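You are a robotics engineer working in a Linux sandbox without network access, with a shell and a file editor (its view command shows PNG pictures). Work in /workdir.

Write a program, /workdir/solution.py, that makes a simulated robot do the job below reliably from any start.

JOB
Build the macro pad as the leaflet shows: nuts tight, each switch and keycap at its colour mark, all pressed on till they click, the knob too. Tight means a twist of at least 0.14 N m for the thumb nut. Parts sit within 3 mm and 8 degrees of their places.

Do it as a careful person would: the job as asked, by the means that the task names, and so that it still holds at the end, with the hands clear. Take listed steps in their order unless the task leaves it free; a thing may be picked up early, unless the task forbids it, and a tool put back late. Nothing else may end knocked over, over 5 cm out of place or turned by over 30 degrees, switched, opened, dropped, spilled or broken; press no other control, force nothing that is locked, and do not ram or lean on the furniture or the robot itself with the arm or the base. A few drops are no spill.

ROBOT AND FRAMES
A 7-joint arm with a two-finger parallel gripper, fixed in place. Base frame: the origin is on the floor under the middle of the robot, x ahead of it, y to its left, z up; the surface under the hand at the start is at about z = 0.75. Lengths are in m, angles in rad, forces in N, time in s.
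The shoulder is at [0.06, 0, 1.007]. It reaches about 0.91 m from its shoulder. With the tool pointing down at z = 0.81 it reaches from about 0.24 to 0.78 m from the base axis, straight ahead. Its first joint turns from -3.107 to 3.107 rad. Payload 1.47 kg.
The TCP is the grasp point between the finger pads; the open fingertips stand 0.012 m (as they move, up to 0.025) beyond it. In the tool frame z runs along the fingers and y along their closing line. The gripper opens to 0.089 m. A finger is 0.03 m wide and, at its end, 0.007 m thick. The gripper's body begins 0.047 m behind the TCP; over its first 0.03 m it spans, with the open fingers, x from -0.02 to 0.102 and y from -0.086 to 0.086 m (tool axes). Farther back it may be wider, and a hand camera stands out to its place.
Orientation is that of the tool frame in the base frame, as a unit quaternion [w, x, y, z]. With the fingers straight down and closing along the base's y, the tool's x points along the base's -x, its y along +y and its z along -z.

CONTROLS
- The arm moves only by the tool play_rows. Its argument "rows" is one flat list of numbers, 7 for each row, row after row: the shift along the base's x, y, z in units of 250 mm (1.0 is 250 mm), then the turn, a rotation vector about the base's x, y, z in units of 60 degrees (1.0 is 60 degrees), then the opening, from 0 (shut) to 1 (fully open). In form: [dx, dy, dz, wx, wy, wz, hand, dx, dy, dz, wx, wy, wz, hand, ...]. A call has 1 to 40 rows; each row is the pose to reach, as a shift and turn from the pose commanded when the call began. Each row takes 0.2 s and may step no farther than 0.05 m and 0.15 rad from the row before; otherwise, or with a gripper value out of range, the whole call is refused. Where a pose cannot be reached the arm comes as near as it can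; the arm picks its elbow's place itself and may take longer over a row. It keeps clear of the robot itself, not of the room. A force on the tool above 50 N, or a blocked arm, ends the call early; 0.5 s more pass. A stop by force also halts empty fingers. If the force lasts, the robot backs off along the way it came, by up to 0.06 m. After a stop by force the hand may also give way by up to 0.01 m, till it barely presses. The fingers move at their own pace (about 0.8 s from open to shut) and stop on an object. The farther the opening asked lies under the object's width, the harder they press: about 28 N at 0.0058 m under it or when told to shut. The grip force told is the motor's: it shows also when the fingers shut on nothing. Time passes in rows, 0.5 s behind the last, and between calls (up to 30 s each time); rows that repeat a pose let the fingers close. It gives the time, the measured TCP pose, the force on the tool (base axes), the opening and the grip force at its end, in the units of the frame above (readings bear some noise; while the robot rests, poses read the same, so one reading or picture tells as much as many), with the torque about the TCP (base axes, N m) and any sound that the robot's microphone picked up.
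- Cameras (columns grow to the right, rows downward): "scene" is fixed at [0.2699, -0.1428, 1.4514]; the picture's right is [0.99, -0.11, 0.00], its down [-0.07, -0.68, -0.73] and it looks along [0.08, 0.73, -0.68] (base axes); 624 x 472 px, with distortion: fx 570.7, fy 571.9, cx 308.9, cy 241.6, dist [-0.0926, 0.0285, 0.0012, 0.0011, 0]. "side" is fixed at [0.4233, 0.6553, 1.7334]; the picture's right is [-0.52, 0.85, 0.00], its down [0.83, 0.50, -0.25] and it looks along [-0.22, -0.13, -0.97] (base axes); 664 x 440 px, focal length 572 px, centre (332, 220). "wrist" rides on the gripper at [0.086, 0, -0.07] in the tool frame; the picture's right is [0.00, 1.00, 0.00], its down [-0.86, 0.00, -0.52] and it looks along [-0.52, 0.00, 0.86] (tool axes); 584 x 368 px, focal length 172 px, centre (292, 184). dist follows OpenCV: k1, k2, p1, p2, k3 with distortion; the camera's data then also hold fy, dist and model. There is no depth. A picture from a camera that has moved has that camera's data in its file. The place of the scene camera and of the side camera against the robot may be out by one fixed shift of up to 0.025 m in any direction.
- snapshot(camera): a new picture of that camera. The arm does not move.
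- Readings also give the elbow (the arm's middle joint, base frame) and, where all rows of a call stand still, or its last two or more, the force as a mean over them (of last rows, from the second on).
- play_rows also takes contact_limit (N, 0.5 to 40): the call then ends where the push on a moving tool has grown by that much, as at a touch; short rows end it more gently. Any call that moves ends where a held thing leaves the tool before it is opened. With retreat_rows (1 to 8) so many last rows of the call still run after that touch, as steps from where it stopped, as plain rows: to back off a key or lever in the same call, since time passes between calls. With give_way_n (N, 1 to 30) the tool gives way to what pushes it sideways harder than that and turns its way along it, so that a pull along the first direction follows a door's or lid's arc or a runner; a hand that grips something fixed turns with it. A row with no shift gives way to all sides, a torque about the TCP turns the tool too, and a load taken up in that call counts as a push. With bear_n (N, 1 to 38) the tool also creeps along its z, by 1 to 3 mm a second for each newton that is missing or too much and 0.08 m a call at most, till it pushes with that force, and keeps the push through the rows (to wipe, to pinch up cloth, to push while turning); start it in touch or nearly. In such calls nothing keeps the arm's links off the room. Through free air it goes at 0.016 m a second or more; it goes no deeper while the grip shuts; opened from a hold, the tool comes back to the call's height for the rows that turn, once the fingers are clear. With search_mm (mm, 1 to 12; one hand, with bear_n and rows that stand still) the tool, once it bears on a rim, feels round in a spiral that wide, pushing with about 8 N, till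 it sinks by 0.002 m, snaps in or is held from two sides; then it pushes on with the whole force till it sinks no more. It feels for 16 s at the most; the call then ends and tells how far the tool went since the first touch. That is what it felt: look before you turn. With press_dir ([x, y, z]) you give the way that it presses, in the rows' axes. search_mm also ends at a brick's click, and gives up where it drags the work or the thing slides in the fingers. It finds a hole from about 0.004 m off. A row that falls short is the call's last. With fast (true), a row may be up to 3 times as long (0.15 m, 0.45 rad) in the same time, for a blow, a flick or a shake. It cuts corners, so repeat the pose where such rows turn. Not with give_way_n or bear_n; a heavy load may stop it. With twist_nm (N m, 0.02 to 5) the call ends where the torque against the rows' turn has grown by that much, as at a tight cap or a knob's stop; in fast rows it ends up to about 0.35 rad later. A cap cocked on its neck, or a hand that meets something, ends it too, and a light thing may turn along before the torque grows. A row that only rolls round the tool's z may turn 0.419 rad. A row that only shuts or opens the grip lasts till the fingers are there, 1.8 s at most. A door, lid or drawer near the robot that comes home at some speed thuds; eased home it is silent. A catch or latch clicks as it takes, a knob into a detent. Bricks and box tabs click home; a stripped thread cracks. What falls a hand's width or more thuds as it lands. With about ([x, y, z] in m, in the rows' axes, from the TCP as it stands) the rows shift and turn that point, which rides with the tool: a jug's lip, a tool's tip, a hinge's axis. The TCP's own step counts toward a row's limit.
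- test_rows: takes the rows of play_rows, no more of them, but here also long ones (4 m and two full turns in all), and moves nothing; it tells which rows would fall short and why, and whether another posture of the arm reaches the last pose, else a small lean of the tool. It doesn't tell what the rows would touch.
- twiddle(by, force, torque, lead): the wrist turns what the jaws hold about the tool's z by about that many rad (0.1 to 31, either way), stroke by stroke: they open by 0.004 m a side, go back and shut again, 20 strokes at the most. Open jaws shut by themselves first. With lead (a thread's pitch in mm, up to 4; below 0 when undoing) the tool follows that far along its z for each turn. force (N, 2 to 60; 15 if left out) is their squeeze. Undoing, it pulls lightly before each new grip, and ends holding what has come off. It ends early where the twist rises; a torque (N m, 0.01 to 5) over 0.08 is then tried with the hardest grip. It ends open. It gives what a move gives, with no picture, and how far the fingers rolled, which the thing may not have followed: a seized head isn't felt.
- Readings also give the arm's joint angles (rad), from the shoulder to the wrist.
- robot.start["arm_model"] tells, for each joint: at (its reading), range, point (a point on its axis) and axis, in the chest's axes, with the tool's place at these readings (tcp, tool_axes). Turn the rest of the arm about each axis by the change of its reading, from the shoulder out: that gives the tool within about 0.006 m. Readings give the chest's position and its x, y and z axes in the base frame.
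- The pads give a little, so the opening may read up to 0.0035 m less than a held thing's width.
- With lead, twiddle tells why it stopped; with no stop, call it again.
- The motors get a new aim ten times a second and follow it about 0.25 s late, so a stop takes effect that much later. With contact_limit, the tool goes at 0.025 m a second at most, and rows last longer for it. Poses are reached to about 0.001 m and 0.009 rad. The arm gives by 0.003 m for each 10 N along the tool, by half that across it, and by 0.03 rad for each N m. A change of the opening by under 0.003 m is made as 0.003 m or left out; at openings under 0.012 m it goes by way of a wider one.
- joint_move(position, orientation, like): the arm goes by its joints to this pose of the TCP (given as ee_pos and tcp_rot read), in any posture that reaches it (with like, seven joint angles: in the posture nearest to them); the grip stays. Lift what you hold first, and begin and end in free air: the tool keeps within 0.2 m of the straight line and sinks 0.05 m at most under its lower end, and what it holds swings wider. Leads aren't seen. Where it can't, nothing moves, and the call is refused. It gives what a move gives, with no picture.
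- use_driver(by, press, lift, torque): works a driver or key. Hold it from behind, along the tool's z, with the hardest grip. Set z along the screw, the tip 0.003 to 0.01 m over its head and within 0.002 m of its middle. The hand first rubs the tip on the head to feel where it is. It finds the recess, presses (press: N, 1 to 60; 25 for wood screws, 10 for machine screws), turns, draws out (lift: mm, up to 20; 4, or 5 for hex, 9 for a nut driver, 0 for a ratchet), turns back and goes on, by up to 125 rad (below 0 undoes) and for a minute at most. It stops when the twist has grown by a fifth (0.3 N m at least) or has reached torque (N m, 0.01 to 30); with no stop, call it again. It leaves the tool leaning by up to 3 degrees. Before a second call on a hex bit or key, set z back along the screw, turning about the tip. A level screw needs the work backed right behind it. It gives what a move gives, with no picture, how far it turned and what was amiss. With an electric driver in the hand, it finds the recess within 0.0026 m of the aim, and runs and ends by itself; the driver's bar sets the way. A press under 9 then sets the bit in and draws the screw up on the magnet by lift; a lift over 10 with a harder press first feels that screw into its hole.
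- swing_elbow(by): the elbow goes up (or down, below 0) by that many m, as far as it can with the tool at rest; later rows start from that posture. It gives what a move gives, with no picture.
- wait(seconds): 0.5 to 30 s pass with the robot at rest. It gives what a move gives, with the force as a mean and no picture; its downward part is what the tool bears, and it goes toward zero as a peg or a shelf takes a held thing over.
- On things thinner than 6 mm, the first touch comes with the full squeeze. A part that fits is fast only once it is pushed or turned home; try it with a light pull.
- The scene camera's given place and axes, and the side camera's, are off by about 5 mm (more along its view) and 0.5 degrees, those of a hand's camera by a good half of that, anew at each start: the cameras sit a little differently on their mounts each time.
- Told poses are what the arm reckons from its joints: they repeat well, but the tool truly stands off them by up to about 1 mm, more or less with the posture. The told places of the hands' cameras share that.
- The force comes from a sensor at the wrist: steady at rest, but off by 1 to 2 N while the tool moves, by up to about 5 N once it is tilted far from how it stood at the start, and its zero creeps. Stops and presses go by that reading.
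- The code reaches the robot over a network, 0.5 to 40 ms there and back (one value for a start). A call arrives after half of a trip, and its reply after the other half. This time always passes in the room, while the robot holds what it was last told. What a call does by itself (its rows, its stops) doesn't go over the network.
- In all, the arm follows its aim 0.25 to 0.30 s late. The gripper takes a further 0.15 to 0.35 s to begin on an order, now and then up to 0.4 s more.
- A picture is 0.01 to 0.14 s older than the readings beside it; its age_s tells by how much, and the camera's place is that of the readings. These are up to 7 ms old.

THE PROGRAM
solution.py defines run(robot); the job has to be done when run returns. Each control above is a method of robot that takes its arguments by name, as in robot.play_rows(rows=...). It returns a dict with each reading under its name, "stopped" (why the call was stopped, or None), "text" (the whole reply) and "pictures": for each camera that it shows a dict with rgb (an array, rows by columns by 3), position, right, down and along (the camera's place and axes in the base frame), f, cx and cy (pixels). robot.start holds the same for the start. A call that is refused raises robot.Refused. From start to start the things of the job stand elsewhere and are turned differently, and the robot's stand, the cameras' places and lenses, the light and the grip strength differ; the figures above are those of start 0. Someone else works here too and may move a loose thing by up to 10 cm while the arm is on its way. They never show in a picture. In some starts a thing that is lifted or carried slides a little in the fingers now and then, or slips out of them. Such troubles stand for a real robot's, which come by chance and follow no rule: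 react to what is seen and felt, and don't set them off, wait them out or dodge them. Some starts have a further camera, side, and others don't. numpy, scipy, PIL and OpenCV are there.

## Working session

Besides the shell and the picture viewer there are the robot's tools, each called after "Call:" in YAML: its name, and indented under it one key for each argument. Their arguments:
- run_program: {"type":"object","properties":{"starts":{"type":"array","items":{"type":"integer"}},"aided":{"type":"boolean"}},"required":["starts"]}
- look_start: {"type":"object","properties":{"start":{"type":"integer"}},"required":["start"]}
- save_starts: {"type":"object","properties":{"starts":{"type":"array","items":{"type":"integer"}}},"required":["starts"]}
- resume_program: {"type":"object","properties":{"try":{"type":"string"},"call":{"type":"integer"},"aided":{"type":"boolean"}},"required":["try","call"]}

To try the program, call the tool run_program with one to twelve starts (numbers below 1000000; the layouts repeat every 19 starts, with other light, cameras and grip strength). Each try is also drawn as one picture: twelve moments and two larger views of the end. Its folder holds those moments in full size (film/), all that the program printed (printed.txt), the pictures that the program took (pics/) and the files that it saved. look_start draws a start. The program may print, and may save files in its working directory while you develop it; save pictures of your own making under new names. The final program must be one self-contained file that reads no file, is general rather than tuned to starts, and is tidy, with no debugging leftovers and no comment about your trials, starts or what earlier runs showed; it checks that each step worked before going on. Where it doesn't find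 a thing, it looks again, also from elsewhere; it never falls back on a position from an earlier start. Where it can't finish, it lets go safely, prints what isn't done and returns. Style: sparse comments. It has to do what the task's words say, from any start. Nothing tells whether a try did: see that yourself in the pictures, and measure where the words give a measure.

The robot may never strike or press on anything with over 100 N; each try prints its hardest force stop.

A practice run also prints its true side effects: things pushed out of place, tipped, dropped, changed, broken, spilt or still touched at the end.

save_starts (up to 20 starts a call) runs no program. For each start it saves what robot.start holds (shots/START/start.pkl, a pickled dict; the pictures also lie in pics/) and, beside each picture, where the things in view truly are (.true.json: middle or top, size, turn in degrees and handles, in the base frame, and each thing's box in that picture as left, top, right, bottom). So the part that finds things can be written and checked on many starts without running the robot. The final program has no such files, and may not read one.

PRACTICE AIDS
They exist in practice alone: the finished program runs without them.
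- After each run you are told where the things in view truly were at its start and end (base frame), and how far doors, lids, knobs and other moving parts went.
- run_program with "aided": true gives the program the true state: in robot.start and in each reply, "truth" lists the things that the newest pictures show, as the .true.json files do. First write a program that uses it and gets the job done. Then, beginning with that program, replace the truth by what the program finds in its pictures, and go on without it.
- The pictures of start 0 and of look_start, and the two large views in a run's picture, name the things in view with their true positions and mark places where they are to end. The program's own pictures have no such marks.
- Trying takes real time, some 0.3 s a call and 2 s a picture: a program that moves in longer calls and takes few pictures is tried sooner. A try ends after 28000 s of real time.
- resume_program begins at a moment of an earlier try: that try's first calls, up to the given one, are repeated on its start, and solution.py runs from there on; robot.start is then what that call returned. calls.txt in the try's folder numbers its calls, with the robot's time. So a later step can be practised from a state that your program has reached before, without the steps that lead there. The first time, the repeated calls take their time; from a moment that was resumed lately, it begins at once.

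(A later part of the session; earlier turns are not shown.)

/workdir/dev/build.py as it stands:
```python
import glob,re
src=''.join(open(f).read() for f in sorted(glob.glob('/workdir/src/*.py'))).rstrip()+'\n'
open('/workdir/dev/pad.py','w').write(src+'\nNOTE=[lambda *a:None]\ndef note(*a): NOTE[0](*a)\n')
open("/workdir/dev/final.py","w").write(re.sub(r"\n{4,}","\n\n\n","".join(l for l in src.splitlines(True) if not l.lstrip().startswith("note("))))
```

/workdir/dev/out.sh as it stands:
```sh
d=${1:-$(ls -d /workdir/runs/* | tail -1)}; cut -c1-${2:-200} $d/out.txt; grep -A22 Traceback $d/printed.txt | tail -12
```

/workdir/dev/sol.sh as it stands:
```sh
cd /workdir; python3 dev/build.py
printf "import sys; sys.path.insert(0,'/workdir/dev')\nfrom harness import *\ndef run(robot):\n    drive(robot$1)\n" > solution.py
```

View /workdir/runs/072_start400/film.png

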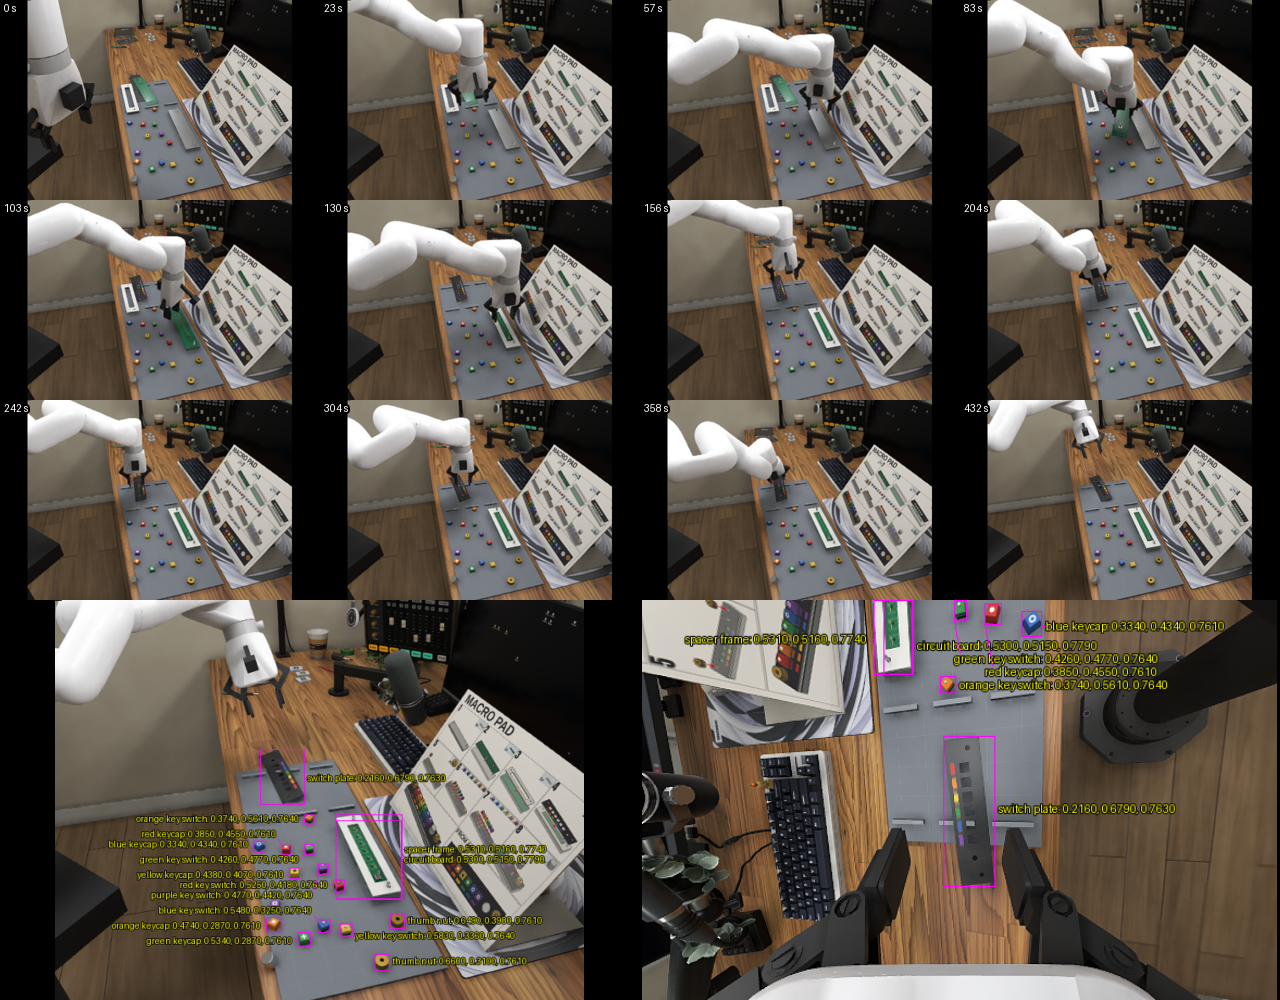

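```bash
cd /workdir; cat src/i_job.py
```

```text
# ---------------------------------------------------------------- the steps

TIGHT, FIRM, THREAD = 0.23, 0.16, 0.8 * MM
ASIDE = 5 * MM


def likeliest_spot(misses):
    """The shift (x, y, yaw) at which a layer may pass the studs. A miss that went deeper than others was on their chamfers."""
    errors = np.random.default_rng(0).normal(size=(2000, 3)) * (1.1 * MM, 0.8 * MM, 0.003)

    def passes(spot, play=0.0):
        dx, dy, yaw = (errors - spot).T
        return np.prod([ramp(np.hypot(dx, dy + yaw * x) - play, 1.15 * MM, 0.65 * MM) for x in HOLES[:, 0]], 0)

    belief, highest = np.ones(len(errors)), max(miss.p[2] for miss in misses)
    for miss in misses:
        spot = np.r_[miss.p[:2], miss.yaw]
        belief *= 1 - 0.9 * passes(spot)
        if miss.p[2] < highest - 0.8 * MM:
            belief *= 0.25 + passes(spot, 0.8 * MM)
    return max(errors[:400], key=lambda spot: passes(spot) @ belief)


class Job(Bench):
    def __init__(self, robot):
        things = [Thing(layer, 0, 0, z, top - z) for layer, z, top in ((BOARD, 14, STUD_TOP), (SPACER, 16, STUD_TOP), (PLATE, 20, SHAFT_TOP))]
        things += [Thing(NUT, x, y, PLATE_TOP, STUD_TOP - PLATE_TOP) for x, y, _ in HOLES[::-1] / MM]
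        things += [Thing(SWITCHES[colour], x, 0, PLATE_TOP - 5, 5) for colour, x in zip(COLOURS, KEYS)]
        things += [Thing(KEYCAPS[colour], x, 0, PLATE_TOP + 7, 3.6) for colour, x in zip(COLOURS, KEYS)]
        things += [Thing(KNOB, SHAFT, 0, PLATE_TOP + 3, 8)]
        super().__init__(robot, things)
        self.bases = []

    # The pad lies loose on the mat, so its place is checked before each part goes on.

    def top_layer(self):
        return next((thing for thing in self.things[::-1] if thing.flat and thing.built), None)

    def pad_shape(self):
        top = self.top_layer()
        return top.kind.shape.lowered(-top.seat.p[2]) if top else BASE

    def put_base(self, pose):
        self.base = Pose.flat(*pose.p[:2], self.mat.p[2], pose.yaw)
        for thing in self.things:
            if thing.built:
                thing.pose = self.base @ thing.seat

    def measure_base(self):
        """The base as the hand sees it either way round, since the arm's small errors go with its posture."""
        views = []
        for way in (1, -1):
            for x in (0.13, -0.02):
                self.go(self.over(self.base.at((way * x, 0, 0)), heading(way * self.base.R[:, 0])), grip=0.07)
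                views.append(self.look())
        if not self.follow_pad(views, 0):
            self.find_pad(0)
            return
        if not self.top_layer() and score(STUDS, views, self.base @ HALF_TURN) > score(STUDS, views, self.base):
            self.put_base(self.base @ HALF_TURN)
            views.reverse()
        self.bases = [refine(self.pad_shape() + STUDS, pair, self.base, FREE * (1, 1, 0.03, 0, 0, 1)) for pair in (views[:2], views[2:])]
        note("bases", *self.bases, score(STUDS, views, self.base))

    def sight_pad(self, pose, slack):
        """Till the plate is on, the base's close measure holds unless the pad has moved by more than the slack."""
        if self.things[2].built or np.linalg.norm((pose.at(HOLES) - self.base.at(HOLES))[:, :2], axis=1).max() > slack:
            self.put_base(pose)
            self.bases = [self.base] * 2

    def follow_pad(self, views, slack=3.5 * MM):
        """Takes the pad's place from pictures. False if they don't show it near where it was."""
        shape = self.pad_shape()
        covers = [thing.pose.at(thing.kind.hull) for thing in self.things if thing.built and not thing.flat]
        views = [view.without(covers + ([(view.tool @ self.held).at(self.load.kind.hull)] if self.arm.holding else [])) for view in views]
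        shifts = box_corners(*[np.arange(-8, 9, 2) * MM] * 2, (0,))
        pose = evolve(shape, views, np.tile(self.base.R, (len(shifts), 1, 1)), self.base.p + shifts, np.array([1.5, 1.5, 0, 0, 0, 10]) * MM,
                      allowed=lambda R, p: 10 * np.linalg.norm(p - self.base.p, axis=1), keep=12)[0]
        pose = refine(shape, views, pose, np.array([1, 1, 0, 0, 0, 5]) * MM, reaches=(2, 1.5, 1.5))
        note("pad", score(shape, views, pose), score(shape.crosswise(), views, pose), self.base.inverse() @ pose)
        if score(shape, views, pose) < 0.22 or score(shape.crosswise(), views, pose) < 0.15:
            return False
        self.sight_pad(pose, slack)
        return True

    def find_pad(self, slack=2.5 * MM):
        top = self.top_layer()
        for sweep in ((0.135, -0.02), (0.1, 0.03)):
            views = self.sweep(*sweep)
            if top:
                merit, pose = find_layer(top.kind, views, self.mat, top.seat.p[2] + top.kind.thickness)
            else:
                merit, pose = find_base(views, self.mat, [thing.pose for thing in self.others(self.load) if thing.flat])
            note("find pad", merit, pose)
            if merit > 0.3:
                self.sight_pad(pose, slack)
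                return
        raise Stuck("the base isn't found")

    def hover(self, way):
        """Takes the load along way() to the pad. Returns a picture from there, which shows the pad in its place."""
        for again in (False, True):
            self.go(*way())
            view = self.look()
            if self.follow_pad([view]) or again:
                return view
            self.find_pad()

    def arrive(self, target):
        """False if the hand doesn't get over the target."""
        self.go(target)
        self.arm.settle(target)
        return np.linalg.norm((self.arm.pose.p - target.p)[:2]) < 4 * MM

    def in_front(self, tool):
        """Over the plain mat, against which the load shows well."""
        return [tool.shifted(-0.05 * self.mat.R[:, 1])]

    def offset(self, thing):
        return (self.base @ thing.seat).local(thing.pose.p)

    def at_seat(self, thing, slack=3 * MM):
        miss = self.offset(thing)
        turned = abs(wrap(thing.pose.yaw - self.base.yaw, np.pi if thing.flat else np.pi / 2)) * (thing.kind not in (NUT, KNOB))
        return np.linalg.norm(miss[:2]) < 3 * MM and abs(miss[2]) < slack and max(thing.pose.tilt, turned) < (0.028 if thing.flat else 0.14)

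    def height_over(self, thing):
        return self.arm.pose.at(self.held.at(thing.foot))[2] - self.base.at(thing.seat.at(thing.foot))[2]

    def steady(self, view, gripped, rock, slide=2.8 * MM):
        """Whether the load still sits in the fingers as it was gripped."""
        if not self.measure_load(view):
            return False
        lean = np.arccos(np.clip(self.held.R[:, 2] @ gripped.R[:, 2], -1, 1))
        return np.linalg.norm(self.held.p - gripped.p) < slide and lean < rock

    # Layers

    def stack(self, thing):
        """Lowers a layer over the studs. Where it meets one, it tries the likeliest other spot."""
        arm, gripped = self.arm, self.held

        def mouth():
            return (self.bases[int(self.held.R[0, 0] < 0)] @ thing.seat).shifted(thing.travel * UP)

        def way():
            beside = mouth().shifted(0.02 * UP - 0.07 * self.mat.R[:, 1]) @ self.held.inverse()
            path = between(arm.aim, beside, 1.0)
            middle = path[len(path) // 2]
            return middle.shifted(-self.mat.R[:, 1] * max(0, self.mat.local(middle.p)[1] - 0.02)), beside

        self.hover(way)
        self.go(mouth().shifted(0.02 * UP) @ self.held.inverse())
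        misses, trial, sunk = [], np.zeros(3), False
        for attempt in range(12):
            if (attempt % 3 == 0 or sunk) and not self.steady(self.look(), gripped, 0.25, 0.03):
                return False
            target = mouth() @ Pose.flat(*trial[:2], 3 * MM, trial[2]) @ self.held.inverse()
            if spare_reach(target) < -2 * MM:
                return False
            arm.move(target, rest=1, contact_limit=4)
            arm.settle(target)
            arm.shift(UP * (4.5 * MM - self.height_over(thing)), step=0.0015, contact_limit=2.5)
            there = mouth().inverse() @ arm.pose @ self.held
            note("try", trial, there, arm.force, bool(arm.stopped))
            sunk = there.p[2] < -4.5 * MM - (thing.kind is PLATE) * 2 * MM
            if sunk and self.measure_load(self.look()) and abs((arm.pose @ self.held).R[2, 0]) < 0.025:
                thing.pose = self.base @ thing.seat
                self.let_go(8 * MM)
                return self.confirm(thing, self.inspect(self.base.p), thing.pose) and self.at_seat(thing)
            misses.append(there)
            trial = likeliest_spot(misses)
            arm.shift(UP * (3 * MM - there.p[2] + 8 * MM * sunk), step=0.004)
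        return False

    def clear_pad(self, thing):
        """Takes off a later layer that has come along under this one."""
        views = self.inspect(self.base.p, thing.tries)
        for other in self.things:
            for guess in self.guesses(other, views) if other.flat and not other.built and other is not thing else ():
                note("stray", other.kind.name, score(other.kind.details, views, guess), guess)
                if on_layer(self.base, guess.p, 0.02) and score(other.kind.details, views, guess) > 0.45 and self.confirm(other, views, guess):
                    self.set_aside(other)
                    return

    # Nuts

    def nut_hold(self, thing):
        """The pitch and offset of the fingers on a nut, and the wrist's roll at the start and end of a stroke."""
        stud = self.base.at(thing.seat.p) + 0.005 * UP
        for pitch, offset, roll in ((0, 0, 2.4), (0.15, -8 * MM, 1.0), (0.15, -8 * MM, 0.7), (0.3, -8 * MM, 0.8), (0.3, -8 * MM, 0.5)):
            R = pointing_down(azimuth(stud) + roll, pitch)
            if spare_reach(Pose(R, stud - R @ (offset, 0, 0.022))) > 3 * MM:
                break
        return pitch, offset, roll, max(-roll, -2.0)

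    def round_nut(self, middle, roll, pitch):
        R = pointing_down(azimuth(middle) + roll, pitch)
        return Pose(R, middle - R @ self.held.p)

    def roll_nut(self, middle, pitch, end, lead=THREAD, **options):
        start = wrist_roll(self.arm.aim)
        rolls = np.linspace(start, end, 2 + int(abs(end - start) / (0.13 if pitch else 0.33)))
        self.arm.play([self.round_nut(middle + UP * lead * (roll - start) / (2 * np.pi), roll, pitch) for roll in rolls], **options)

    def held_fast(self, unloaded):
        """A light pull, in short steps, so that the pad isn't lifted along."""
        arm = self.arm
        for _ in range(4):
            if arm.force[2] - unloaded[2] > -2.2:
                arm.shift(2 * MM * UP, rest=2)
                note("pull", arm.force - unloaded)
        return arm.force[2] - unloaded[2] <= -2.2

    def start_nut(self, thing):
        """Sets the nut on its stud and turns it till the thread takes."""
        arm, gripped = self.arm, self.held
        pitch, _, first, last = self.nut_hold(thing)

        def over_stud():
            return self.round_nut(self.base.at(thing.seat.p) + (thing.travel + 2.5 * MM) * UP, first, pitch)

        for aside in [0] + [1.5 * MM * level(angle) for angle in np.radians([0, 180, 90, 270])]:
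            if not self.steady(self.hover(lambda: self.in_front(over_stud())), gripped, 0.09):
                return False
            if not self.arrive(over_stud().shifted(aside)):
                continue
            unloaded = arm.force
            if arm.shift(-8 * MM * UP, step=0.0015, contact_limit=3):
                continue
            note("nut on", thing.travel - self.height_over(thing), arm.force)
            arm.shift(-MM * UP, rest=2)
            note("pushed", thing.travel - self.height_over(thing), arm.force - unloaded)
            self.roll_nut(arm.aim.at(self.held.p) + 0.15 * MM * (arm.force - unloaded) * (1, 1, 0), pitch, last)
            sunk, middle = thing.travel - self.height_over(thing), arm.aim.at(self.held.p)
            note("turned", sunk, arm.force - unloaded)
            if self.held_fast(unloaded) or (pitch and sunk > 1.5 * MM):
                arm.move(self.round_nut(middle, last, pitch))
                thing.pose = Pose(self.base.R, middle)
                return self.run_down(thing)
        self.set_down()
        if thing.tries:
            # the thread takes from one face only, and a nut that fell may lie on the other
            thing.pose = thing.pose.turned_over()
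        return False

    def run_down(self, thing):
        """Turns the nut stroke by stroke till it is tight. The fingers start round it or clear of it."""
        arm, opening = self.arm, NUT.width + 4.5 * MM
        pitch, offset, first, last = self.nut_hold(thing)
        faces = [np.array([EY * side * NUT.width / 2]) for side in (-1, 1)]
        # beside the encoder's shaft the fingertips must ride high
        middle = np.r_[thing.pose.p[:2], self.base.at(thing.seat.p)[2] + (0.5 if pitch else 3) * MM]
        self.held = Grasp(pointing_down(0, pitch), 0 * UP, faces, UP, NUT.height / 2 - NUT.floor, offset, True, 0).tool.inverse()

        def twist():
            return arm.torque[2] + np.cross(arm.pose.p - middle, arm.force)[2]

        if arm.holding:
            arm.set_grip(opening)
        elif not self.go(self.round_nut(middle, first, pitch), grip=opening):
            return False
        firm = 0
        for _ in range(int(9 * 2 * np.pi / (first - last)) + 5):
            self.roll_nut(middle, pitch, first, 0)
            idle, unloaded = twist(), arm.force
            arm.set_grip(0)
            if abs(arm.opening - NUT.width) > 2 * MM:
                break
            self.roll_nut(middle, pitch, last, twist_nm=0.19)
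            note("stroke", wrist_roll(arm.pose), arm.force - unloaded, twist() - idle, arm.opening, bool(arm.stopped))
            twists, steps = [twist() - idle], 4 if arm.stopped else 14
            if not arm.stopped:
                middle[:2] += 0.12 * MM * (arm.force - unloaded)[:2]
            if arm.stopped or twists[0] > FIRM / 2:
                while len(twists) <= steps and twists[-1] < TIGHT:
                    self.roll_nut(arm.aim.at(self.held.p), pitch, wrist_roll(arm.aim) - 0.04)
                    twists.append(twist() - idle)
                note("snug", np.array(twists) * 100)
                # a weak grip rides over the knurl before the full twist, so a lesser one counts if it comes back
                firm += 3 if twists[-1] > TIGHT else np.mean(sorted(twists)[-2:]) > FIRM
            if firm >= 3:
                break
            arm.set_grip(opening)
        thing.pose = Pose(self.base.R, middle)
        self.let_go(4 * MM)
        views = self.inspect(middle)
        self.follow_pad(views)
        return firm >= 3 and self.confirm(thing, views, self.base @ thing.seat) and self.at_seat(thing)

    # Switches, keycaps and the knob

    def upright_at(self, point, grip_point):
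        """The tool along the pad with `grip_point` (tool frame) at the point, leaning out only as far as the reach demands."""
        for lean in np.radians(np.arange(0, 8, 0.5)):
            R = turn(level(azimuth(point) - np.pi / 2) * lean) @ pointing_down(self.base.yaw + np.pi)
            if spare_reach(Pose(R, point - R @ grip_point)) > SPARE:
                break
        return Pose(R, point - R @ grip_point)

    def press_on(self, thing):
        arm, gripped = self.arm, self.held

        def over_seat():
            return self.upright_at(self.base.at(thing.seat.at(thing.foot)) + (thing.travel + 2.5 * MM) * UP, self.held.at(thing.foot))

        for _ in range(3):
            if not self.steady(self.hover(lambda: self.in_front(over_seat())), gripped, 0.17):
                return False
            if not self.arrive(over_seat()):
                continue
            arm.snapped = False
            arm.bear(14, 10, search_mm=3)
            note("search", self.height_over(thing), arm.pose.p - over_seat().p, arm.snapped, arm.stopped)
            # a part that rocks on the rim lets the hand wander off sideways
            if not arm.snapped and np.linalg.norm((arm.pose.p - over_seat().p)[:2]) > 5.5 * MM:
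                continue
            if not arm.snapped and self.height_over(thing) < max(thing.travel - 1.5 * MM, 2.5 * MM):
                arm.bear(16)
                note("bear", self.height_over(thing), arm.snapped)
            if arm.snapped or self.height_over(thing) < 2.8 * MM:
                thing.pose = self.base @ thing.seat
                self.let_go()
                return self.press_home(thing, arm.snapped)
        return False

    def press_home(self, thing, clicked=False):
        """Pushes on the thing's top with shut fingers till it has clicked, and checks the height of the top."""
        arm, top = self.arm, self.base.at(thing.seat.p) + UP * (thing.kind.height / 2 + 4 * MM)
        arm.set_grip(0)
        if not self.arrive(self.upright_at(top, np.array([ASIDE * thing.kind.square, 0, tip_depth(0)]))):
            return False
        arm.snapped, thing.pressed = False, True
        for force in (16, 23, 28, 34):
            arm.bear(force, 8)
            note("press", force, arm.force, arm.snapped, arm.pose.p[2] + 4 * MM - tip_depth(0) - top[2])
            if clicked or arm.snapped:
                return abs(arm.pose.p[2] - tip_depth(0) - top[2] + 4 * MM) < 1.8 * MM
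        return False

    # The whole job

    def attempt(self, thing):
        """One try at building a thing in, from wherever it lies. True once it sits."""
        arm, kind = self.arm, thing.kind
        self.locate(thing)
        if thing.flat and self.at_seat(thing):
            return True
        seated = not thing.flat and self.at_seat(thing, thing.travel + 3 * MM)
        if seated and not thing.pressed:
            thing.pressed = True
            return self.run_down(thing) if kind is NUT else self.press_home(thing)
        grasp = self.choose_grasp(thing, self.nut_hold(thing)[:2] if kind is NUT else (0, ASIDE * (kind is not KNOB)))
        if not (thing.flat or seated) and (grasp is None or len(thing.failed) > 3):
            note("no grasp")
            thing.failed = []
            self.make_room(thing)
            return False
        if grasp is None or not self.take(thing, grasp):
            return False
        thing.pressed, gripped_at = False, arm.aim
        if seated and self.held_fast(grasp.unloaded):
            note("held fast", arm.force)
            arm.move(gripped_at)
            self.let_go()
            return kind is not NUT and self.at_seat(thing, 2 * MM)
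        if not arm.shift(0.008 * UP, step=0.003, contact_limit=5):
            note("snagged", arm.force)
            self.let_go()
            return False
        self.rise()
        if grasp.ready and (self.stack if thing.flat else self.start_nut if kind is NUT else self.press_on)(thing):
            return True
        if arm.holding:
            self.set_down()
        if thing.flat and grasp.ready:
            self.clear_pad(thing)
            if self.bases[0] is self.bases[1]:
                self.measure_base()
        return False

    def build_in(self, thing):
        for thing.tries in range(12):
            try:
                thing.built = self.attempt(thing)
            except Slipped:
                lost, pose = self.load, self.arm.pose @ self.held
                lost.pose = pose.shifted(-UP * self.relief(lost).gap(pose.at(lost.kind.hull)))
                note("SLIPPED", lost.pose)
            if thing.built:
                note("BUILT", thing.kind.name)
                self.put_base(thing.pose if thing.kind is PLATE and abs(wrap(thing.pose.yaw - self.base.yaw)) < 0.1 else self.base)
                return
        raise Stuck(f"the {thing.kind.name} won't go on")

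    def withdraw(self):
        with suppress(Slipped, self.robot.Refused):
            if self.arm.holding:
                self.set_down()
        with suppress(Slipped, self.robot.Refused):
            if self.mat is not None:
                self.rise()
                self.arm.fly(Pose(self.arm.aim.R, (*self.arm.aim.p[:2], self.mat.p[2] + 0.2)))


def run(robot):
    job = Job(robot)
    try:
        job.survey()
        job.measure_base()
        for thing in job.things:
            job.build_in(thing)
        print("The macro pad is built.")
    except (Stuck, robot.Refused) as reason:
        print(f"Stopped: {reason}. Not done:", ", ".join(thing.kind.name for thing in job.things if not thing.built))
    job.withdraw()
```

```bash
cd /workdir; bash dev/sol.sh ""; cat src/h_bench.py
```

```text
# ---------------------------------------------------------------- finding, taking and setting down

class Thing:
    """A part of the kit. Its foot is to end at (x, y, z) mm on the base, after sliding down by `travel`."""

    def __init__(self, kind, x, y, z, travel):
        self.kind, self.flat, self.travel = kind, isinstance(kind, Layer), travel * MM
        self.foot = np.zeros(3) if self.flat else -UP * kind.height / 2
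        self.seat = Pose(np.eye(3), np.array([x, y, z]) * MM - self.foot)
        self.pose, self.built, self.pressed, self.failed, self.tries = None, False, False, [], 0


class Bench(Station):
    def __init__(self, robot, things):
        super().__init__(robot)
        self.things, self.base, self.parts_area = things, None, None

    def others(self, thing):
        return [other for other in self.things if other is not thing and other.pose is not None]

    def relief(self, thing, margin=0.0, counts=lambda loose: True, guessed=(), rests=RESTS):
        known = [solid for other in self.others(thing) if other.built or counts(other) for solid in solids_of(other.kind, other.pose)]
        return Relief(self.mat, [*known, *guessed, *solids(BASE_BLOCKS, self.base), *solids(rests, self.mat)], margin)

    def crowding(self, thing, spots):
        """How closely other things stand round the spots, from 0 to 4."""
        return sum(self.relief(thing, margin)(spots) > self.mat.p[2] + MM for margin in (0.014, 0.02, 0.026, 0.034))

    def survey(self):
        views = self.get_bearings()
        for attempt in range(3):
            for thing in self.things:
                if thing.flat:
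                    merit, pose = find_layer(thing.kind, views, self.mat)
                    thing.pose = pose if merit > 0.3 else None
                    note(thing.kind.name, merit, pose)
            layers = [thing.pose for thing in self.others(None)]
            merit, self.base = find_base(views, self.mat, layers)
            note("base", merit, self.base)
            if merit > 0.3:
                break
            views = self.sweep(0.1, 0.02 * attempt)
        else:
            raise Stuck("the base isn't found")
        small = [thing for thing in self.things if not thing.flat]
        found = find_parts(views, Relief(self.mat), [thing.kind for thing in small],
                           lambda point: any(on_layer(pose, point) for pose in layers + [self.base]))
        for kind, pose in found:
            next(thing for thing in small if thing.kind is kind and thing.pose is None).pose = pose
        xs = [self.mat.local(pose.p)[0] for _, pose in found] or [0.0, 0.2]
        self.parts_area = max(min(xs), 0.03 - MAT_SIZE[0] / 2) + 0.02, min(max(xs), MAT_SIZE[0] / 2 - 0.035)
        note("missing", [thing.kind.name for thing in self.things if thing.pose is None])

    def occupied(self, thing, point):
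        return any(np.linalg.norm(point - other.pose.p) < 7 * MM for other in self.others(thing)
                   if not other.flat and (other.built or other.kind is thing.kind))

    def confirm(self, thing, views, guess, lenient=False):
        """Takes the thing's pose from close pictures, if they show it near the guess. A toppled part shows but faintly."""
        kind = thing.kind
        if thing.flat:
            pose = either_way(kind, views, fit_layer(kind, views, guess))
            for rival in self.guesses(thing, views) if score(kind.shape, views, pose) < 0.65 else ():
                if np.linalg.norm(rival.p - guess.p) < 0.05 and score(kind.shape, views, rival) > score(kind.shape, views, pose) + 0.05:
                    pose = rival
            merit = min(score(kind.shape, views, pose), score(kind.details, views, pose) + 0.15)
            note("confirm", kind.name, merit, pose)
            if merit < 0.4:
                return False
            pose = pose.shifted(UP * max(0, -Relief(self.mat).gap(pose.at(kind.hull))))
            sunk = -self.relief(thing).gap(pose.at(kind.hull))
            pose = pose.shifted(UP * sunk * (0 < sunk < 2 * MM and np.linalg.norm(pose.p - self.base.p) > 0.03))
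        else:
            relief = self.relief(thing, -2 * MM)
            merit, pose = fit_part(kind, views, guess.p, relief)
            if merit < 0.6:
                merit, pose = max((merit, pose), fit_part(kind, views, pose.p, relief), key=lambda fit: fit[0])
            note("confirm", kind.name, merit, pose, *[score(BORE, views, pose)] * (kind is KNOB))
            faint = (lenient or UPRIGHT < pose.tilt < TOPPLED) if kind is KNOB else (lenient and pose.tilt > TOPPLED)
            if merit < (0.34 if faint else 0.45) or self.occupied(thing, pose.p):
                return False
            for twin in self.things:
                if twin.kind is not kind and kind.square and twin.kind.colour == kind.colour and not twin.built:
                    rival, where = fit_part(twin.kind, views, pose.p, self.relief(twin, -2 * MM) if twin.pose is None else Relief(self.mat))
                    if rival > merit:
                        note("twin", rival)
                        thing.pose, twin.pose = twin.pose, where
                        return False
            # a knob on its top shows its bore; else the two ends of a round part look alike
            if kind is KNOB and pose.tilt < TOPPLED:
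                pose = pose.turned_over() if score(BORE, views, pose) > 0.2 else pose
            elif not kind.square and pose.R[:, 2] @ (thing.pose or guess).R[:, 2] < 0:
                pose = pose.turned_over()
            if not kind.square and pose.tilt < 0.3 and np.linalg.norm((self.base @ thing.seat).local(pose.p)[:2]) < 3 * MM:
                pose = refine(kind.shape, views, Pose(self.base.R, pose.p), FREE * (1, 1, 1, 0, 0, 0), reaches=(2, 1.5))
                thing.pose = pose
                return True
            leaning = refine(kind.looks(pose), views, pose, FREE * (1, 1, 1, 0.5, 0.5, kind.square), reaches=(1.5, 1.5))
            doubt = 0.15 if relief.even(pose.p) or kind is KNOB else 0.03
            if leaning.tilt > UPRIGHT and score(kind.looks(pose), views, leaning, kind.colour) > merit + doubt:
                pose = leaning
            sink = pose.at(thing.foot)[2] - relief(pose.p)
            if pose.tilt < UPRIGHT and sink < 4 * MM and relief(pose.p) < self.mat.p[2] + MM:
                pose = refine(kind.shape, views, pose.shifted(-sink * UP), FLAT * (1, 1, 1, 1, 1, kind.square), reaches=(2, 1.5))
        thing.pose = pose
        return True

    def guesses(self, thing, views):
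        if not thing.flat:
            return [pose for _, pose in find_parts(views, self.relief(thing, -2 * MM), [thing.kind] * 4, lambda point: self.occupied(thing, point))]
        results = sorted((find_layer(thing.kind, views, self.mat, height) for height in (5 * MM, 22 * MM)), key=lambda result: -result[0])
        return [pose for merit, pose in results if merit > 0.25]

    def locate(self, thing):
        """Looks where the thing was last, then round that place, then over the whole desk."""
        views = []
        if thing.pose is not None:
            views = self.inspect(thing.pose.p, thing.tries)
            if self.confirm(thing, views, thing.pose, thing.pose.tilt > TOPPLED and not thing.failed):
                return
        for look, sweep in enumerate((None, (0.135, -0.02), (0.1, -0.1), (0.1, 0.07), (0.12, -0.04))):
            views = self.sweep(*sweep) if sweep else views
            for guess in self.guesses(thing, views) if views else ():
                note("search", thing.kind.name, guess)
                if self.confirm(thing, self.inspect(guess.p, thing.tries + look), guess, look == 4):
                    return
        raise Stuck(f"the {thing.kind.name} isn't found")

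    def let_go(self, room=6 * MM):
        """Opens a little and draws the fingers back along their length."""
        arm = self.arm
        arm.set_grip(arm.opening + room)
        arm.shift(-0.02 * arm.aim.R[:, 2], step=0.007)
        self.rise()

    def pushes(self, thing):
        """Ways to push a part with the back of the shut fingers, as (cost, tool at the start, shift)."""
        middle, points, hand = thing.pose.p, thing.pose.at(thing.kind.shape.points), hand_points(0, 0)
        tight, fixed = self.relief(thing, 1.5 * MM), self.relief(thing, 1.5 * MM, lambda loose: False)
        ways = np.array([level(angle) for angle in np.radians(range(0, 360, 15))])
        for way, crowd in zip(ways, self.crowding(thing, middle + 0.02 * ways)):
            behind = middle + way * (((points - middle) @ way).min() - 0.016) + UP * (points[:, 2].min() + 3 * MM + tip_depth(0) - middle[2])
            for yaw in heading(way) + np.array([0.5, -0.5]) * np.pi:
                for aside in np.array([0, 8, -8]) * MM:
                    tool = Pose(pointing_down(yaw), behind + aside * level(yaw))
                    moving = np.r_[tool.at(hand), middle + 0.6 * (points - middle)]
                    if (reachable(tool) and clear_of_backdrop(self.mat, tool) and tight.gap(tool.at(hand)) > 0
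                            and all(fixed.gap(moving + way * gone) > 0 for gone in (0.008, 0.016, 0.024))):
                        cost = crowd + 60 * abs(aside) + 0.1 * abs(wrist_roll(tool)) + 5 * np.linalg.norm(middle + 0.02 * way - self.mat.p)
                        yield cost, tool, 0.024 * way

    def make_room(self, thing):
        """Sets a loose neighbour of a hemmed-in part aside, or else pushes the part toward free room."""
        neighbours = [other for other in self.others(thing) if not other.built and np.linalg.norm(other.pose.p - thing.pose.p) < 0.04]
        for other in sorted(neighbours, key=lambda other: np.linalg.norm(other.pose.p - thing.pose.p)):
            self.locate(other)
            if self.set_aside(other):
                return
        _, tool, shift = min(self.pushes(thing), key=lambda push: push[0], default=(0, None, None))
        note("nudge", tool, shift)
        if tool and self.go(tool, grip=0):
            self.arm.shift(shift, step=0.003, contact_limit=4)
            thing.pose = thing.pose.shifted(0.85 * (self.arm.pose.p - tool.p))
            self.arm.shift(-0.2 * shift)
            for other in neighbours:
                self.locate(other)

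    def choose_grasp(self, thing, wanted=(0, 0)):
        grasps = layer_grasps(thing.kind, thing.pose, bool(thing.failed)) if thing.flat else part_grasps(thing.kind, thing.pose, wanted)
        # a layer that hasn't been seen may lie right under this one
        under = [(thing.pose, np.array([LENGTH, WIDTH]) / 2, 0) for other in self.things if thing.flat and other.flat and other.pose is None]
        return best_grasp(grasps, self.relief(thing, 1.2 * MM, guessed=under), self.relief(thing, 3.5 * MM), thing.failed)

    def set_aside(self, thing):
        grasp = self.choose_grasp(thing)
        taken = grasp is not None and self.take(thing, grasp)
        if taken:
            self.set_down()
        return taken

    def take(self, thing, grasp):
        """Grips the thing. False where it missed."""
        arm, kind = self.arm, thing.kind
        note("grasp", grasp.ready, grasp.cost, grasp.hold(grasp.tool), grasp.width, grasp.opening, thing.pose.inverse() @ grasp.tool)
        if not self.go(grasp.tool.shifted(-0.026 * grasp.tool.R[:, 2]), grip=grasp.opening):
            thing.failed.append(grasp.tool)
            return False
        view, grasp.unloaded, shape = self.look(), arm.force, kind.looks(thing.pose)
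        pose = refine(shape, [view], thing.pose, np.array([2 * MM, 2 * MM, 0, 0, 0, 0.02 * (kind not in (NUT, KNOB))]))
        note("hover", score(shape, [view], pose, kind.colour), thing.pose.inverse() @ pose)
        if score(shape, [view], pose, kind.colour) < 0.15:
            return False
        tool, thing.pose = pose @ thing.pose.inverse() @ grasp.tool, pose
        tips = fingertips(grasp.opening, grasp.opening)
        dip = tip_depth(grasp.width) - tip_depth(grasp.opening)
        gap = self.relief(thing, -1.5 * MM).gap(tool.at(tips))
        if gap < dip + 1.6 * MM:
            # a thin hold: take the height from a touch on the support
            if not arm.move(tool.shifted(UP * 3 * MM), tool.shifted(-UP * (gap + 2.5 * MM)), step=0.003, rest=1, contact_limit=3):
                note("touched", arm.pose.p - tool.p, gap)
                if abs(arm.pose.p[2] + gap - tool.p[2]) < 3 * MM:
                    thing.pose = pose = pose.shifted(UP * (arm.pose.p[2] + gap - tool.p[2]))
                    tool = Pose(tool.R, (*tool.p[:2], arm.pose.p[2] + gap))
                    arm.shift(UP * (gap - 1.3 * MM * thing.flat))
        else:
            arm.move(tool, rest=1, contact_limit=4)
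        short = (tool.p - arm.pose.p) @ tool.R[:, 2]
        if short < 2 * MM or grasp.hold(grasp.tool.shifted(-short * tool.R[:, 2])) > 0.25:
            # the fingertips dip as they close, so round a wide thing they close no farther than a full squeeze needs
            arm.set_grip(grasp.width - 9 * MM if grasp.width > 0.03 else 0)
            note("gripped", arm.opening, arm.force, short)
            if abs(arm.opening - grasp.width) < (3 if grasp.ready else 5) * MM:
                self.load, self.held, arm.holding = thing, arm.pose.inverse() @ pose, arm.opening
                self.held = self.held.shifted(EY * ((tool.inverse() @ pose).p[1] - self.held.p[1]))
                if not thing.flat:
                    self.held.R = squared(kind, self.held.R)
                return True
            arm.set_grip(grasp.opening)
        note("missed", short)
        thing.failed.append(tool)
        arm.shift(-0.02 * tool.R[:, 2])
        return False

    def measure_load(self, view):
        """Takes the load's pose in the fingers from a picture. False if it isn't seen near where it was."""
        kind, tool = self.load.kind, self.arm.pose
        guess = tool @ self.held
        shape = kind.looks(guess)
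        if self.load.flat:
            pose = fit_layer(kind, [view], guess, 0.8)
        else:
            sight, fits = unit(guess.p - view.camera.p), []

            def unlikely(R, p):
                return 15 * np.linalg.norm(p - guess.p, axis=1) + 25 * abs((p - guess.p) @ sight)

            for rock, doubt in ((0, 0), (0.15, 0.12)):
                spread = np.array([2 * MM, 0, 1.5 * MM, 0, rock, 0])
                pose = evolve(shape, [view], guess.R[None], guess.p[None], spread, kind.colour, unlikely, tool.R, keep=12, brood=16)[0]
                pose = refine(shape, [view], pose, spread / 5 + (0, 0.3 * MM, 0, 0, 0, 0), tool.R, (1.5, 1.5))
                fits.append((score(shape, [view], pose, kind.colour) - doubt - unlikely(None, pose.p[None])[0], pose))
            pose = max(fits, key=lambda fit: fit[0])[1]
        merit = score(shape, [view], pose, kind.colour)
        note("in hand", merit, Pose(tool.R.T @ pose.R @ guess.R.T @ tool.R, (pose.p - guess.p) @ tool.R))
        if merit > 0.3:
            self.held = tool.inverse() @ pose
        return merit > 0.3

    def places_for_part(self, thing):
        """Tool poses that stand the load on a free patch of the mat, or tip it toward standing."""
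        top = self.held.R[:, 2]
        pitch = wrap(np.arctan2(top[0], -top[2]) - 0.8) + 0.8
        tips = pitch > -TOPPLED and abs(top[1]) < 0.8
        spots = plane_grid(self.mat, self.parts_area, (-0.09, 0.1), 0.01).reshape(-1, 3)
        crowd = self.crowding(thing, spots)
        for spot, near in zip(spots[crowd < 4], crowd[crowd < 4]):
            for roll in np.arange(-3, 4) * 0.6:
                R = pointing_down(azimuth(spot) + roll, np.clip(pitch, -0.25, 1.1) if tips else 0)
                turned = abs(roll) if tips else 5 * abs(wrap(heading(R @ top) - azimuth(spot)))
                cost = np.linalg.norm(spot - self.arm.aim.p) + 0.15 * near + 0.02 * turned + 0.1 * (np.linalg.norm(spot - SHOULDER) > 0.7)
                yield cost, Pose(R, spot - R @ self.held.p)

    def places_for_layer(self, thing):
        """Tool poses that lay the load level where an upright hand reaches it, on the mat or aslant on other layers."""
        small, whole = self.relief(thing, 0.014, lambda loose: not loose.flat, rests=()), self.relief(thing, rests=())
        now = self.arm.aim @ self.held
        fingers = box_corners(np.linspace(-20, 20, 5) * MM, np.outer((-1, 1), WIDTH / 2 + np.linspace(2, 13, 4) * MM).ravel(), (0,))
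        for spot in plane_grid(self.mat, (-0.36, 0.3), (-0.1, 0.101), 0.0125).reshape(-1, 3):
            for yaw in self.mat.yaw + wrap(now.yaw - self.mat.yaw, np.pi) * np.array([1, 0.5, 0]):
                pose = Pose.flat(*spot, now.yaw + wrap(yaw - now.yaw, np.pi))
                points = pose.at(thing.kind.hull)
                if small(points).max() < spot[2] + MM and spare_reach(Pose(pointing_down(0), spot + 0.03 * UP)) > 0.01:
                    under = whole(points)
                    flush = any(abs(wrap(other.pose.yaw - yaw, np.pi)) < 0.15 and abs(other.pose.local(spot)[1]) < 0.01
                                for other in self.others(thing) if other.flat)
                    hemmed = whole(pose.at(fingers)).max() > under.max() + 0.5 * MM
                    again = thing.tries > 0 and np.linalg.norm((spot - thing.pose.p)[:2]) < 0.02
                    cost = np.linalg.norm(spot - now.p) + 30 * (under.max() - under.mean()) + 0.3 * (hemmed + again)
                    cost += flush + ramp(self.mat.local(points)[:, 1].min(), -0.1, -0.13)
                    yield cost, pose @ self.held.inverse()

    def set_down(self):
        arm, thing = self.arm, self.load
        self.rise()
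        self.measure_load(self.look())
        relief, points = self.relief(thing, 2 * MM), self.held.at(thing.kind.hull)
        hand, tried = np.r_[hand_points(arm.opening + 6 * MM, arm.opening), WRIST], []
        for _, tool in sorted((self.places_for_layer if thing.flat else self.places_for_part)(thing), key=lambda place: place[0]):
            gaps = relief.gap(tool.at(points)), relief.gap(tool.at(hand))
            tool = tool.shifted(-min(gaps) * UP)
            untried = all(np.linalg.norm(tool.p - spot) > 0.04 for spot in tried)
            if gaps[0] < gaps[1] + 8 * MM and reachable(tool) and clear_of_backdrop(self.mat, tool) and untried:
                note("set down", tool)
                tried.append(tool.p)
                if self.go(tool.shifted(0.012 * UP)):
                    arm.move(tool.shifted(-6 * MM * UP), step=0.003, contact_limit=2.5)
                if arm.pose.p[2] < tool.p[2] + 9 * MM or len(tried) > 2:
                    break
        else:
            arm.shift(-UP * (relief.gap(arm.aim.at(np.r_[points, hand])) + 6 * MM), step=0.003, contact_limit=2.5)
        thing.pose = arm.pose @ self.held
        self.let_go(9 * MM)
```

Call:
run_program:
  starts: [400,402]

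```text
start 400: the program ran to its end; ended at 299 s after 187 calls; force stops 0; side effects: none; picture: runs/073_start400/film.png
truly, at the start (base frame, m): circuit board middle [0.253, 0.667, 0.773], turned 143.0 degrees; spacer frame middle [0.225, 0.579, 0.766], turned -45.0 degrees; switch plate middle [0.21, 0.674, 0.764], turned 134.0 degrees; thumb nut middle [0.649, 0.398, 0.761], turned -45.0 degrees; thumb nut middle [0.66, 0.31, 0.761], turned -51.0 degrees; red key switch middle [0.525, 0.418, 0.764], turned -123.0 degrees; orange key switch middle [0.374, 0.561, 0.764], turned 92.0 degrees; yellow key switch middle [0.583, 0.336, 0.764], turned -45.0 degrees; green key switch middle [0.425, 0.477, 0.764], turned 47.0 degrees; blue key switch middle [0.548, 0.325, 0.764], turned 151.0 degrees; purple key switch middle [0.477, 0.442, 0.764], turned -45.0 degrees; red keycap middle [0.385, 0.455, 0.761], turned -152.0 degrees; orange keycap middle [0.474, 0.287, 0.761], turned 3.0 degrees; yellow keycap middle [0.438, 0.407, 0.761], turned 30.0 degrees; green keycap middle [0.534, 0.287, 0.761], turned -45.0 degrees; blue keycap middle [0.334, 0.434, 0.761], turned -17.0 degrees
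truly, at the end (base frame, m): circuit board middle [0.291, 0.663, 0.775], turned 157.0 degrees; spacer frame middle [0.225, 0.578, 0.766], turned -45.0 degrees; switch plate middle [0.21, 0.673, 0.764], turned 133.0 degrees; thumb nut middle [0.649, 0.398, 0.761], turned -45.0 degrees; thumb nut middle [0.66, 0.31, 0.761], turned -51.0 degrees; red key switch middle [0.525, 0.418, 0.764], turned -123.0 degrees; orange key switch middle [0.374, 0.561, 0.764], turned 92.0 degrees; yellow key switch middle [0.583, 0.336, 0.764], turned -45.0 degrees; green key switch middle [0.426, 0.477, 0.764], turned 47.0 degrees; blue key switch middle [0.548, 0.325, 0.764], turned 151.0 degrees; purple key switch middle [0.477, 0.442, 0.764], turned -45.0 degrees; red keycap middle [0.385, 0.455, 0.761], turned -152.0 degrees; orange keycap middle [0.474, 0.287, 0.761], turned 3.0 degrees; yellow keycap middle [0.438, 0.407, 0.761], turned 30.0 degrees; green keycap middle [0.534, 0.287, 0.761], turned -45.0 degrees; blue keycap middle [0.334, 0.434, 0.761], turned -17.0 degrees

start 402: the program ran to its end; ended at 1462 s after 940 calls; force stops 0; side effects: none; picture: runs/073_start402/film.png
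truly, at the start (base frame, m): circuit board middle [0.027, 0.651, 0.775], turned -66.0 degrees; spacer frame middle [0.013, 0.508, 0.766], turned -45.0 degrees; switch plate middle [0.074, 0.569, 0.765], turned -45.0 degrees; thumb nut middle [0.455, 0.282, 0.761], turned -144.0 degrees; thumb nut middle [0.501, 0.272, 0.761], turned -132.0 degrees; red key switch middle [0.294, 0.354, 0.764], turned -12.0 degrees; orange key switch middle [0.21, 0.448, 0.764], turned 80.0 degrees; yellow key switch middle [0.392, 0.304, 0.764], turned 142.0 degrees; green key switch middle [0.23, 0.407, 0.764], turned -45.0 degrees; blue key switch middle [0.318, 0.325, 0.764], turned 80.0 degrees; purple key switch middle [0.229, 0.351, 0.764], turned -29.0 degrees; red keycap middle [0.18, 0.357, 0.761], turned -45.0 degrees; orange keycap middle [0.286, 0.251, 0.761], turned -45.0 degrees; yellow keycap middle [0.161, 0.292, 0.76], turned -136.0 degrees; green keycap middle [0.299, 0.168, 0.761], turned -44.0 degrees; blue keycap middle [0.097, 0.348, 0.759], turned -94.0 degrees
truly, at the end (base frame, m): circuit board middle [0.318, 0.446, 0.779], turned -45.0 degrees; spacer frame middle [0.318, 0.445, 0.774], turned -45.0 degrees; switch plate middle [0.318, 0.445, 0.776], turned -45.0 degrees; thumb nut middle [0.394, 0.38, 0.783], turned -114.0 degrees; thumb nut middle [0.252, 0.523, 0.783], turned -36.0 degrees; red key switch middle [0.267, 0.496, 0.78], turned 135.0 degrees; orange key switch middle [0.283, 0.48, 0.78], turned 135.0 degrees; yellow key switch middle [0.299, 0.464, 0.78], turned -45.0 degrees; green key switch middle [0.315, 0.448, 0.78], turned -135.0 degrees; blue key switch middle [0.33, 0.432, 0.78], turned -135.0 degrees; purple key switch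 middle [0.346, 0.416, 0.78], turned -45.0 degrees; red keycap middle [0.267, 0.496, 0.79], turned -44.0 degrees; orange keycap middle [0.283, 0.48, 0.79], turned -44.0 degrees; yellow keycap middle [0.299, 0.464, 0.79], turned 45.0 degrees; green keycap middle [0.315, 0.448, 0.79], turned 136.0 degrees; blue keycap middle [0.33, 0.432, 0.79], turned 46.0 degrees
```

```bash
cd /workdir; bash dev/out.sh runs/073_start400 200 | grep -v "  #" | head -120
```

```text
0/0 mat [444 476 756]y-45.0t[0 0]
27/12 mat [427.6 499.1 755.6]y-44.9t[0 0] 0.78 [1.8 -1.6 2.8]y0.1t[0 0.2]
27/12 circuit board 0.75 [253.1 668 762.1]y143.1t[1.5 3.7]
27/12 spacer 0.88 [224.8 578.8 763.8]y-45.0t[-0.9 1]
27/12 switch plate 38.3m [567 305.7 766.8]y-165.5t[19.4 2.1]
27/12 base 0.84 [530.4 516.5 755.6]y-45.0t[0 0]
27/12 missing ['switch plate']
36/16 pad 0.77 0.66 [-0.3 0.1 0]y0.1t[0 0]
36/16 bases [529.3 517.6 754.7]y-44.9t[0 0] [530.8 516.1 755.5]y-44.9t[0 0] 0.34
-- circuit board call 36 37s
40/18 confirm circuit board 0.78 [253.5 668.1 762.4]y143.0t[2.5 2.8]
40/18 grasp True 0.84 0.35 54.0m 64.0m [7.5 -0 26.1]y180.0t[0 16]v
43/19 hover 0.72 [0.5 0.2 -0]y-0.0t[-0 0]
45/19 gripped 45.4m [0 0.9 2.6] 0.2m
46/19 missed 0.2m
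-- circuit board call 47 44s
52/21 confirm circuit board 0.83 [251.4 665.6 762]y142.5t[1.8 3.2]
52/21 grasp True 2.26 0.35 54.0m 64.0m [-12.1 0 27.1]y-0.0t[-0 -24]v
55/22 hover 0.80 [-0.6 0.2 0]y-0.0t[-0 -0]
57/22 gripped 45.4m [0.9 0 1.8] 0.1m
58/22 missed 0.1m
-- circuit board call 59 51s
64/24 confirm circuit board 0.80 [248.7 663.5 762.7]y141.8t[2.9 2]
64/24 grasp True 2.64 0.35 54.0m 64.0m [-37.5 0 26]y180.0t[0 16]v
67/25 hover 0.74 [-0.5 0.3 0]y-0.0t[-0 0]
69/25 gripped 53.3m [-0.6 0.1 0.2] 0.2m
72/25 SLIPPED [268.6 623.4 769.4]y169.2t[1.5 2.9]
-- circuit board call 72 59s
76/27 confirm circuit board 0.79 [262.8 651.1 764.8]y162.1t[-0.8 1.6]
76/27 grasp True 2.04 0.35 54.0m 64.0m [-22.5 -0 26]y180.0t[0 16]v
79/28 hover 0.73 [0.2 0 -0]y0.0t[0 0]
81/28 gripped 35.3m [-0.3 -0.1 1] 0.1m
82/28 missed 0.1m
-- circuit board call 83 67s
88/30 confirm circuit board 0.77 [266.6 660.4 761.8]y161.7t[1.2 3]
88/30 grasp True 2.46 0.35 54.0m 64.0m [42 0 27]y180.0t[0 24]v
91/31 hover 0.71 [-0.4 0.1 0]y-0.0t[-0 0]
93/31 gripped 45.4m [-0.5 -0.5 3.2] 0.1m
94/31 missed 0.1m
-- circuit board call 95 75s
100/33 confirm circuit board 0.79 [269.3 666.4 761.7]y159.9t[1.6 2.7]
100/33 grasp True 2.64 0.35 54.0m 64.0m [-37.5 -0 26.1]y-180.0t[0 16]v
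103/34 hover 0.72 [-0.2 0.2 0]y0.1t[0 -0]
105/34 gripped 42.1m [-0.1 0.3 1.1] 0.0m
106/34 missed 0.0m
-- circuit board call 107 84s
112/36 confirm circuit board 0.77 [269.2 665.8 761.7]y158.8t[2.4 2.3]
112/36 grasp True 4.48 0.35 54.0m 64.0m [-62.2 0 27.6]y-0.0t[0 -32]v
115/37 hover 0.77 [-0.5 -0.1 0]y-0.1t[-0 0]
117/37 gripped 42.1m [0.7 0.1 1.7] 0.3m
118/37 missed 0.3m
-- circuit board call 119 91s
124/39 confirm circuit board 0.77 [271.6 673 761.6]y158.7t[3 2.5]
124/39 grasp True 1.44 0.35 54.0m 64.0m [-7.5 -0 26]y-180.0t[0 16]v
127/40 hover 0.66 [-0 0.1 0]y0.1t[0 -0]
129/40 gripped 45.4m [-0.6 -0.4 0.9] 0.2m
130/40 missed 0.2m
-- circuit board call 131 98s
136/42 confirm circuit board 0.79 [273.3 677.6 761.4]y157.3t[1.5 2.8]
136/42 grasp True 3.64 0.35 54.0m 64.0m [37.5 0 26.1]y-0.0t[0 -16]v
139/43 hover 0.79 [-0.8 0.2 0]y-0.0t[-0 0]
141/43 gripped 43.2m [-0.1 -0.4 1.1] 0.6m
142/43 missed 0.6m
-- circuit board call 143 107s
148/45 confirm circuit board 0.79 [272.5 674.7 761.6]y158.1t[0.9 3.2]
148/45 grasp True 1.44 0.35 54.0m 64.0m [-7.5 -0 26]y180.0t[0 16]v
151/46 hover 0.74 [-0.3 0.4 0]y0.0t[0 0]
153/46 gripped 42.8m [0.2 1.1 1.6] 0.4m
154/46 missed 0.4m
-- circuit board call 155 115s
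160/48 confirm circuit board 0.77 [270.7 669.5 762.1]y159.1t[3.5 1.6]
160/48 grasp False 8.52 0.81 6.4m 16.4m [73 1.2 34.1]y-89.3t[-12.3 2.7]v
163/49 hover 0.75 [0.1 -0.2 -0]y-0.0t[-0 0]
165/49 gripped 6.1m [-0.7 -0.3 0.3] -0.1m
168/50 in hand 0.77 [0.4 0.8 -1.5]y-0.1t[-1 -0.7]
168/50 set down [219.1 681.4 801.1]y69.5t[11.6 -6.3]v
-- circuit board call 174 129s
178/52 confirm circuit board 0.77 [287 657.3 765.1]y159.3t[5.6 -2.2]
178/52 grasp True 2.04 0.35 54.0m 64.0m [-22.5 0 26.1]y180.0t[0 16]v
181/53 hover 0.74 [-0.4 -0 -0]y-0.0t[0 0]
183/53 gripped 42.1m [-0.4 0.7 0.4] -0.6m
184/53 missed -0.6m
STUCK the circuit board won't go on
end 187 138s
```

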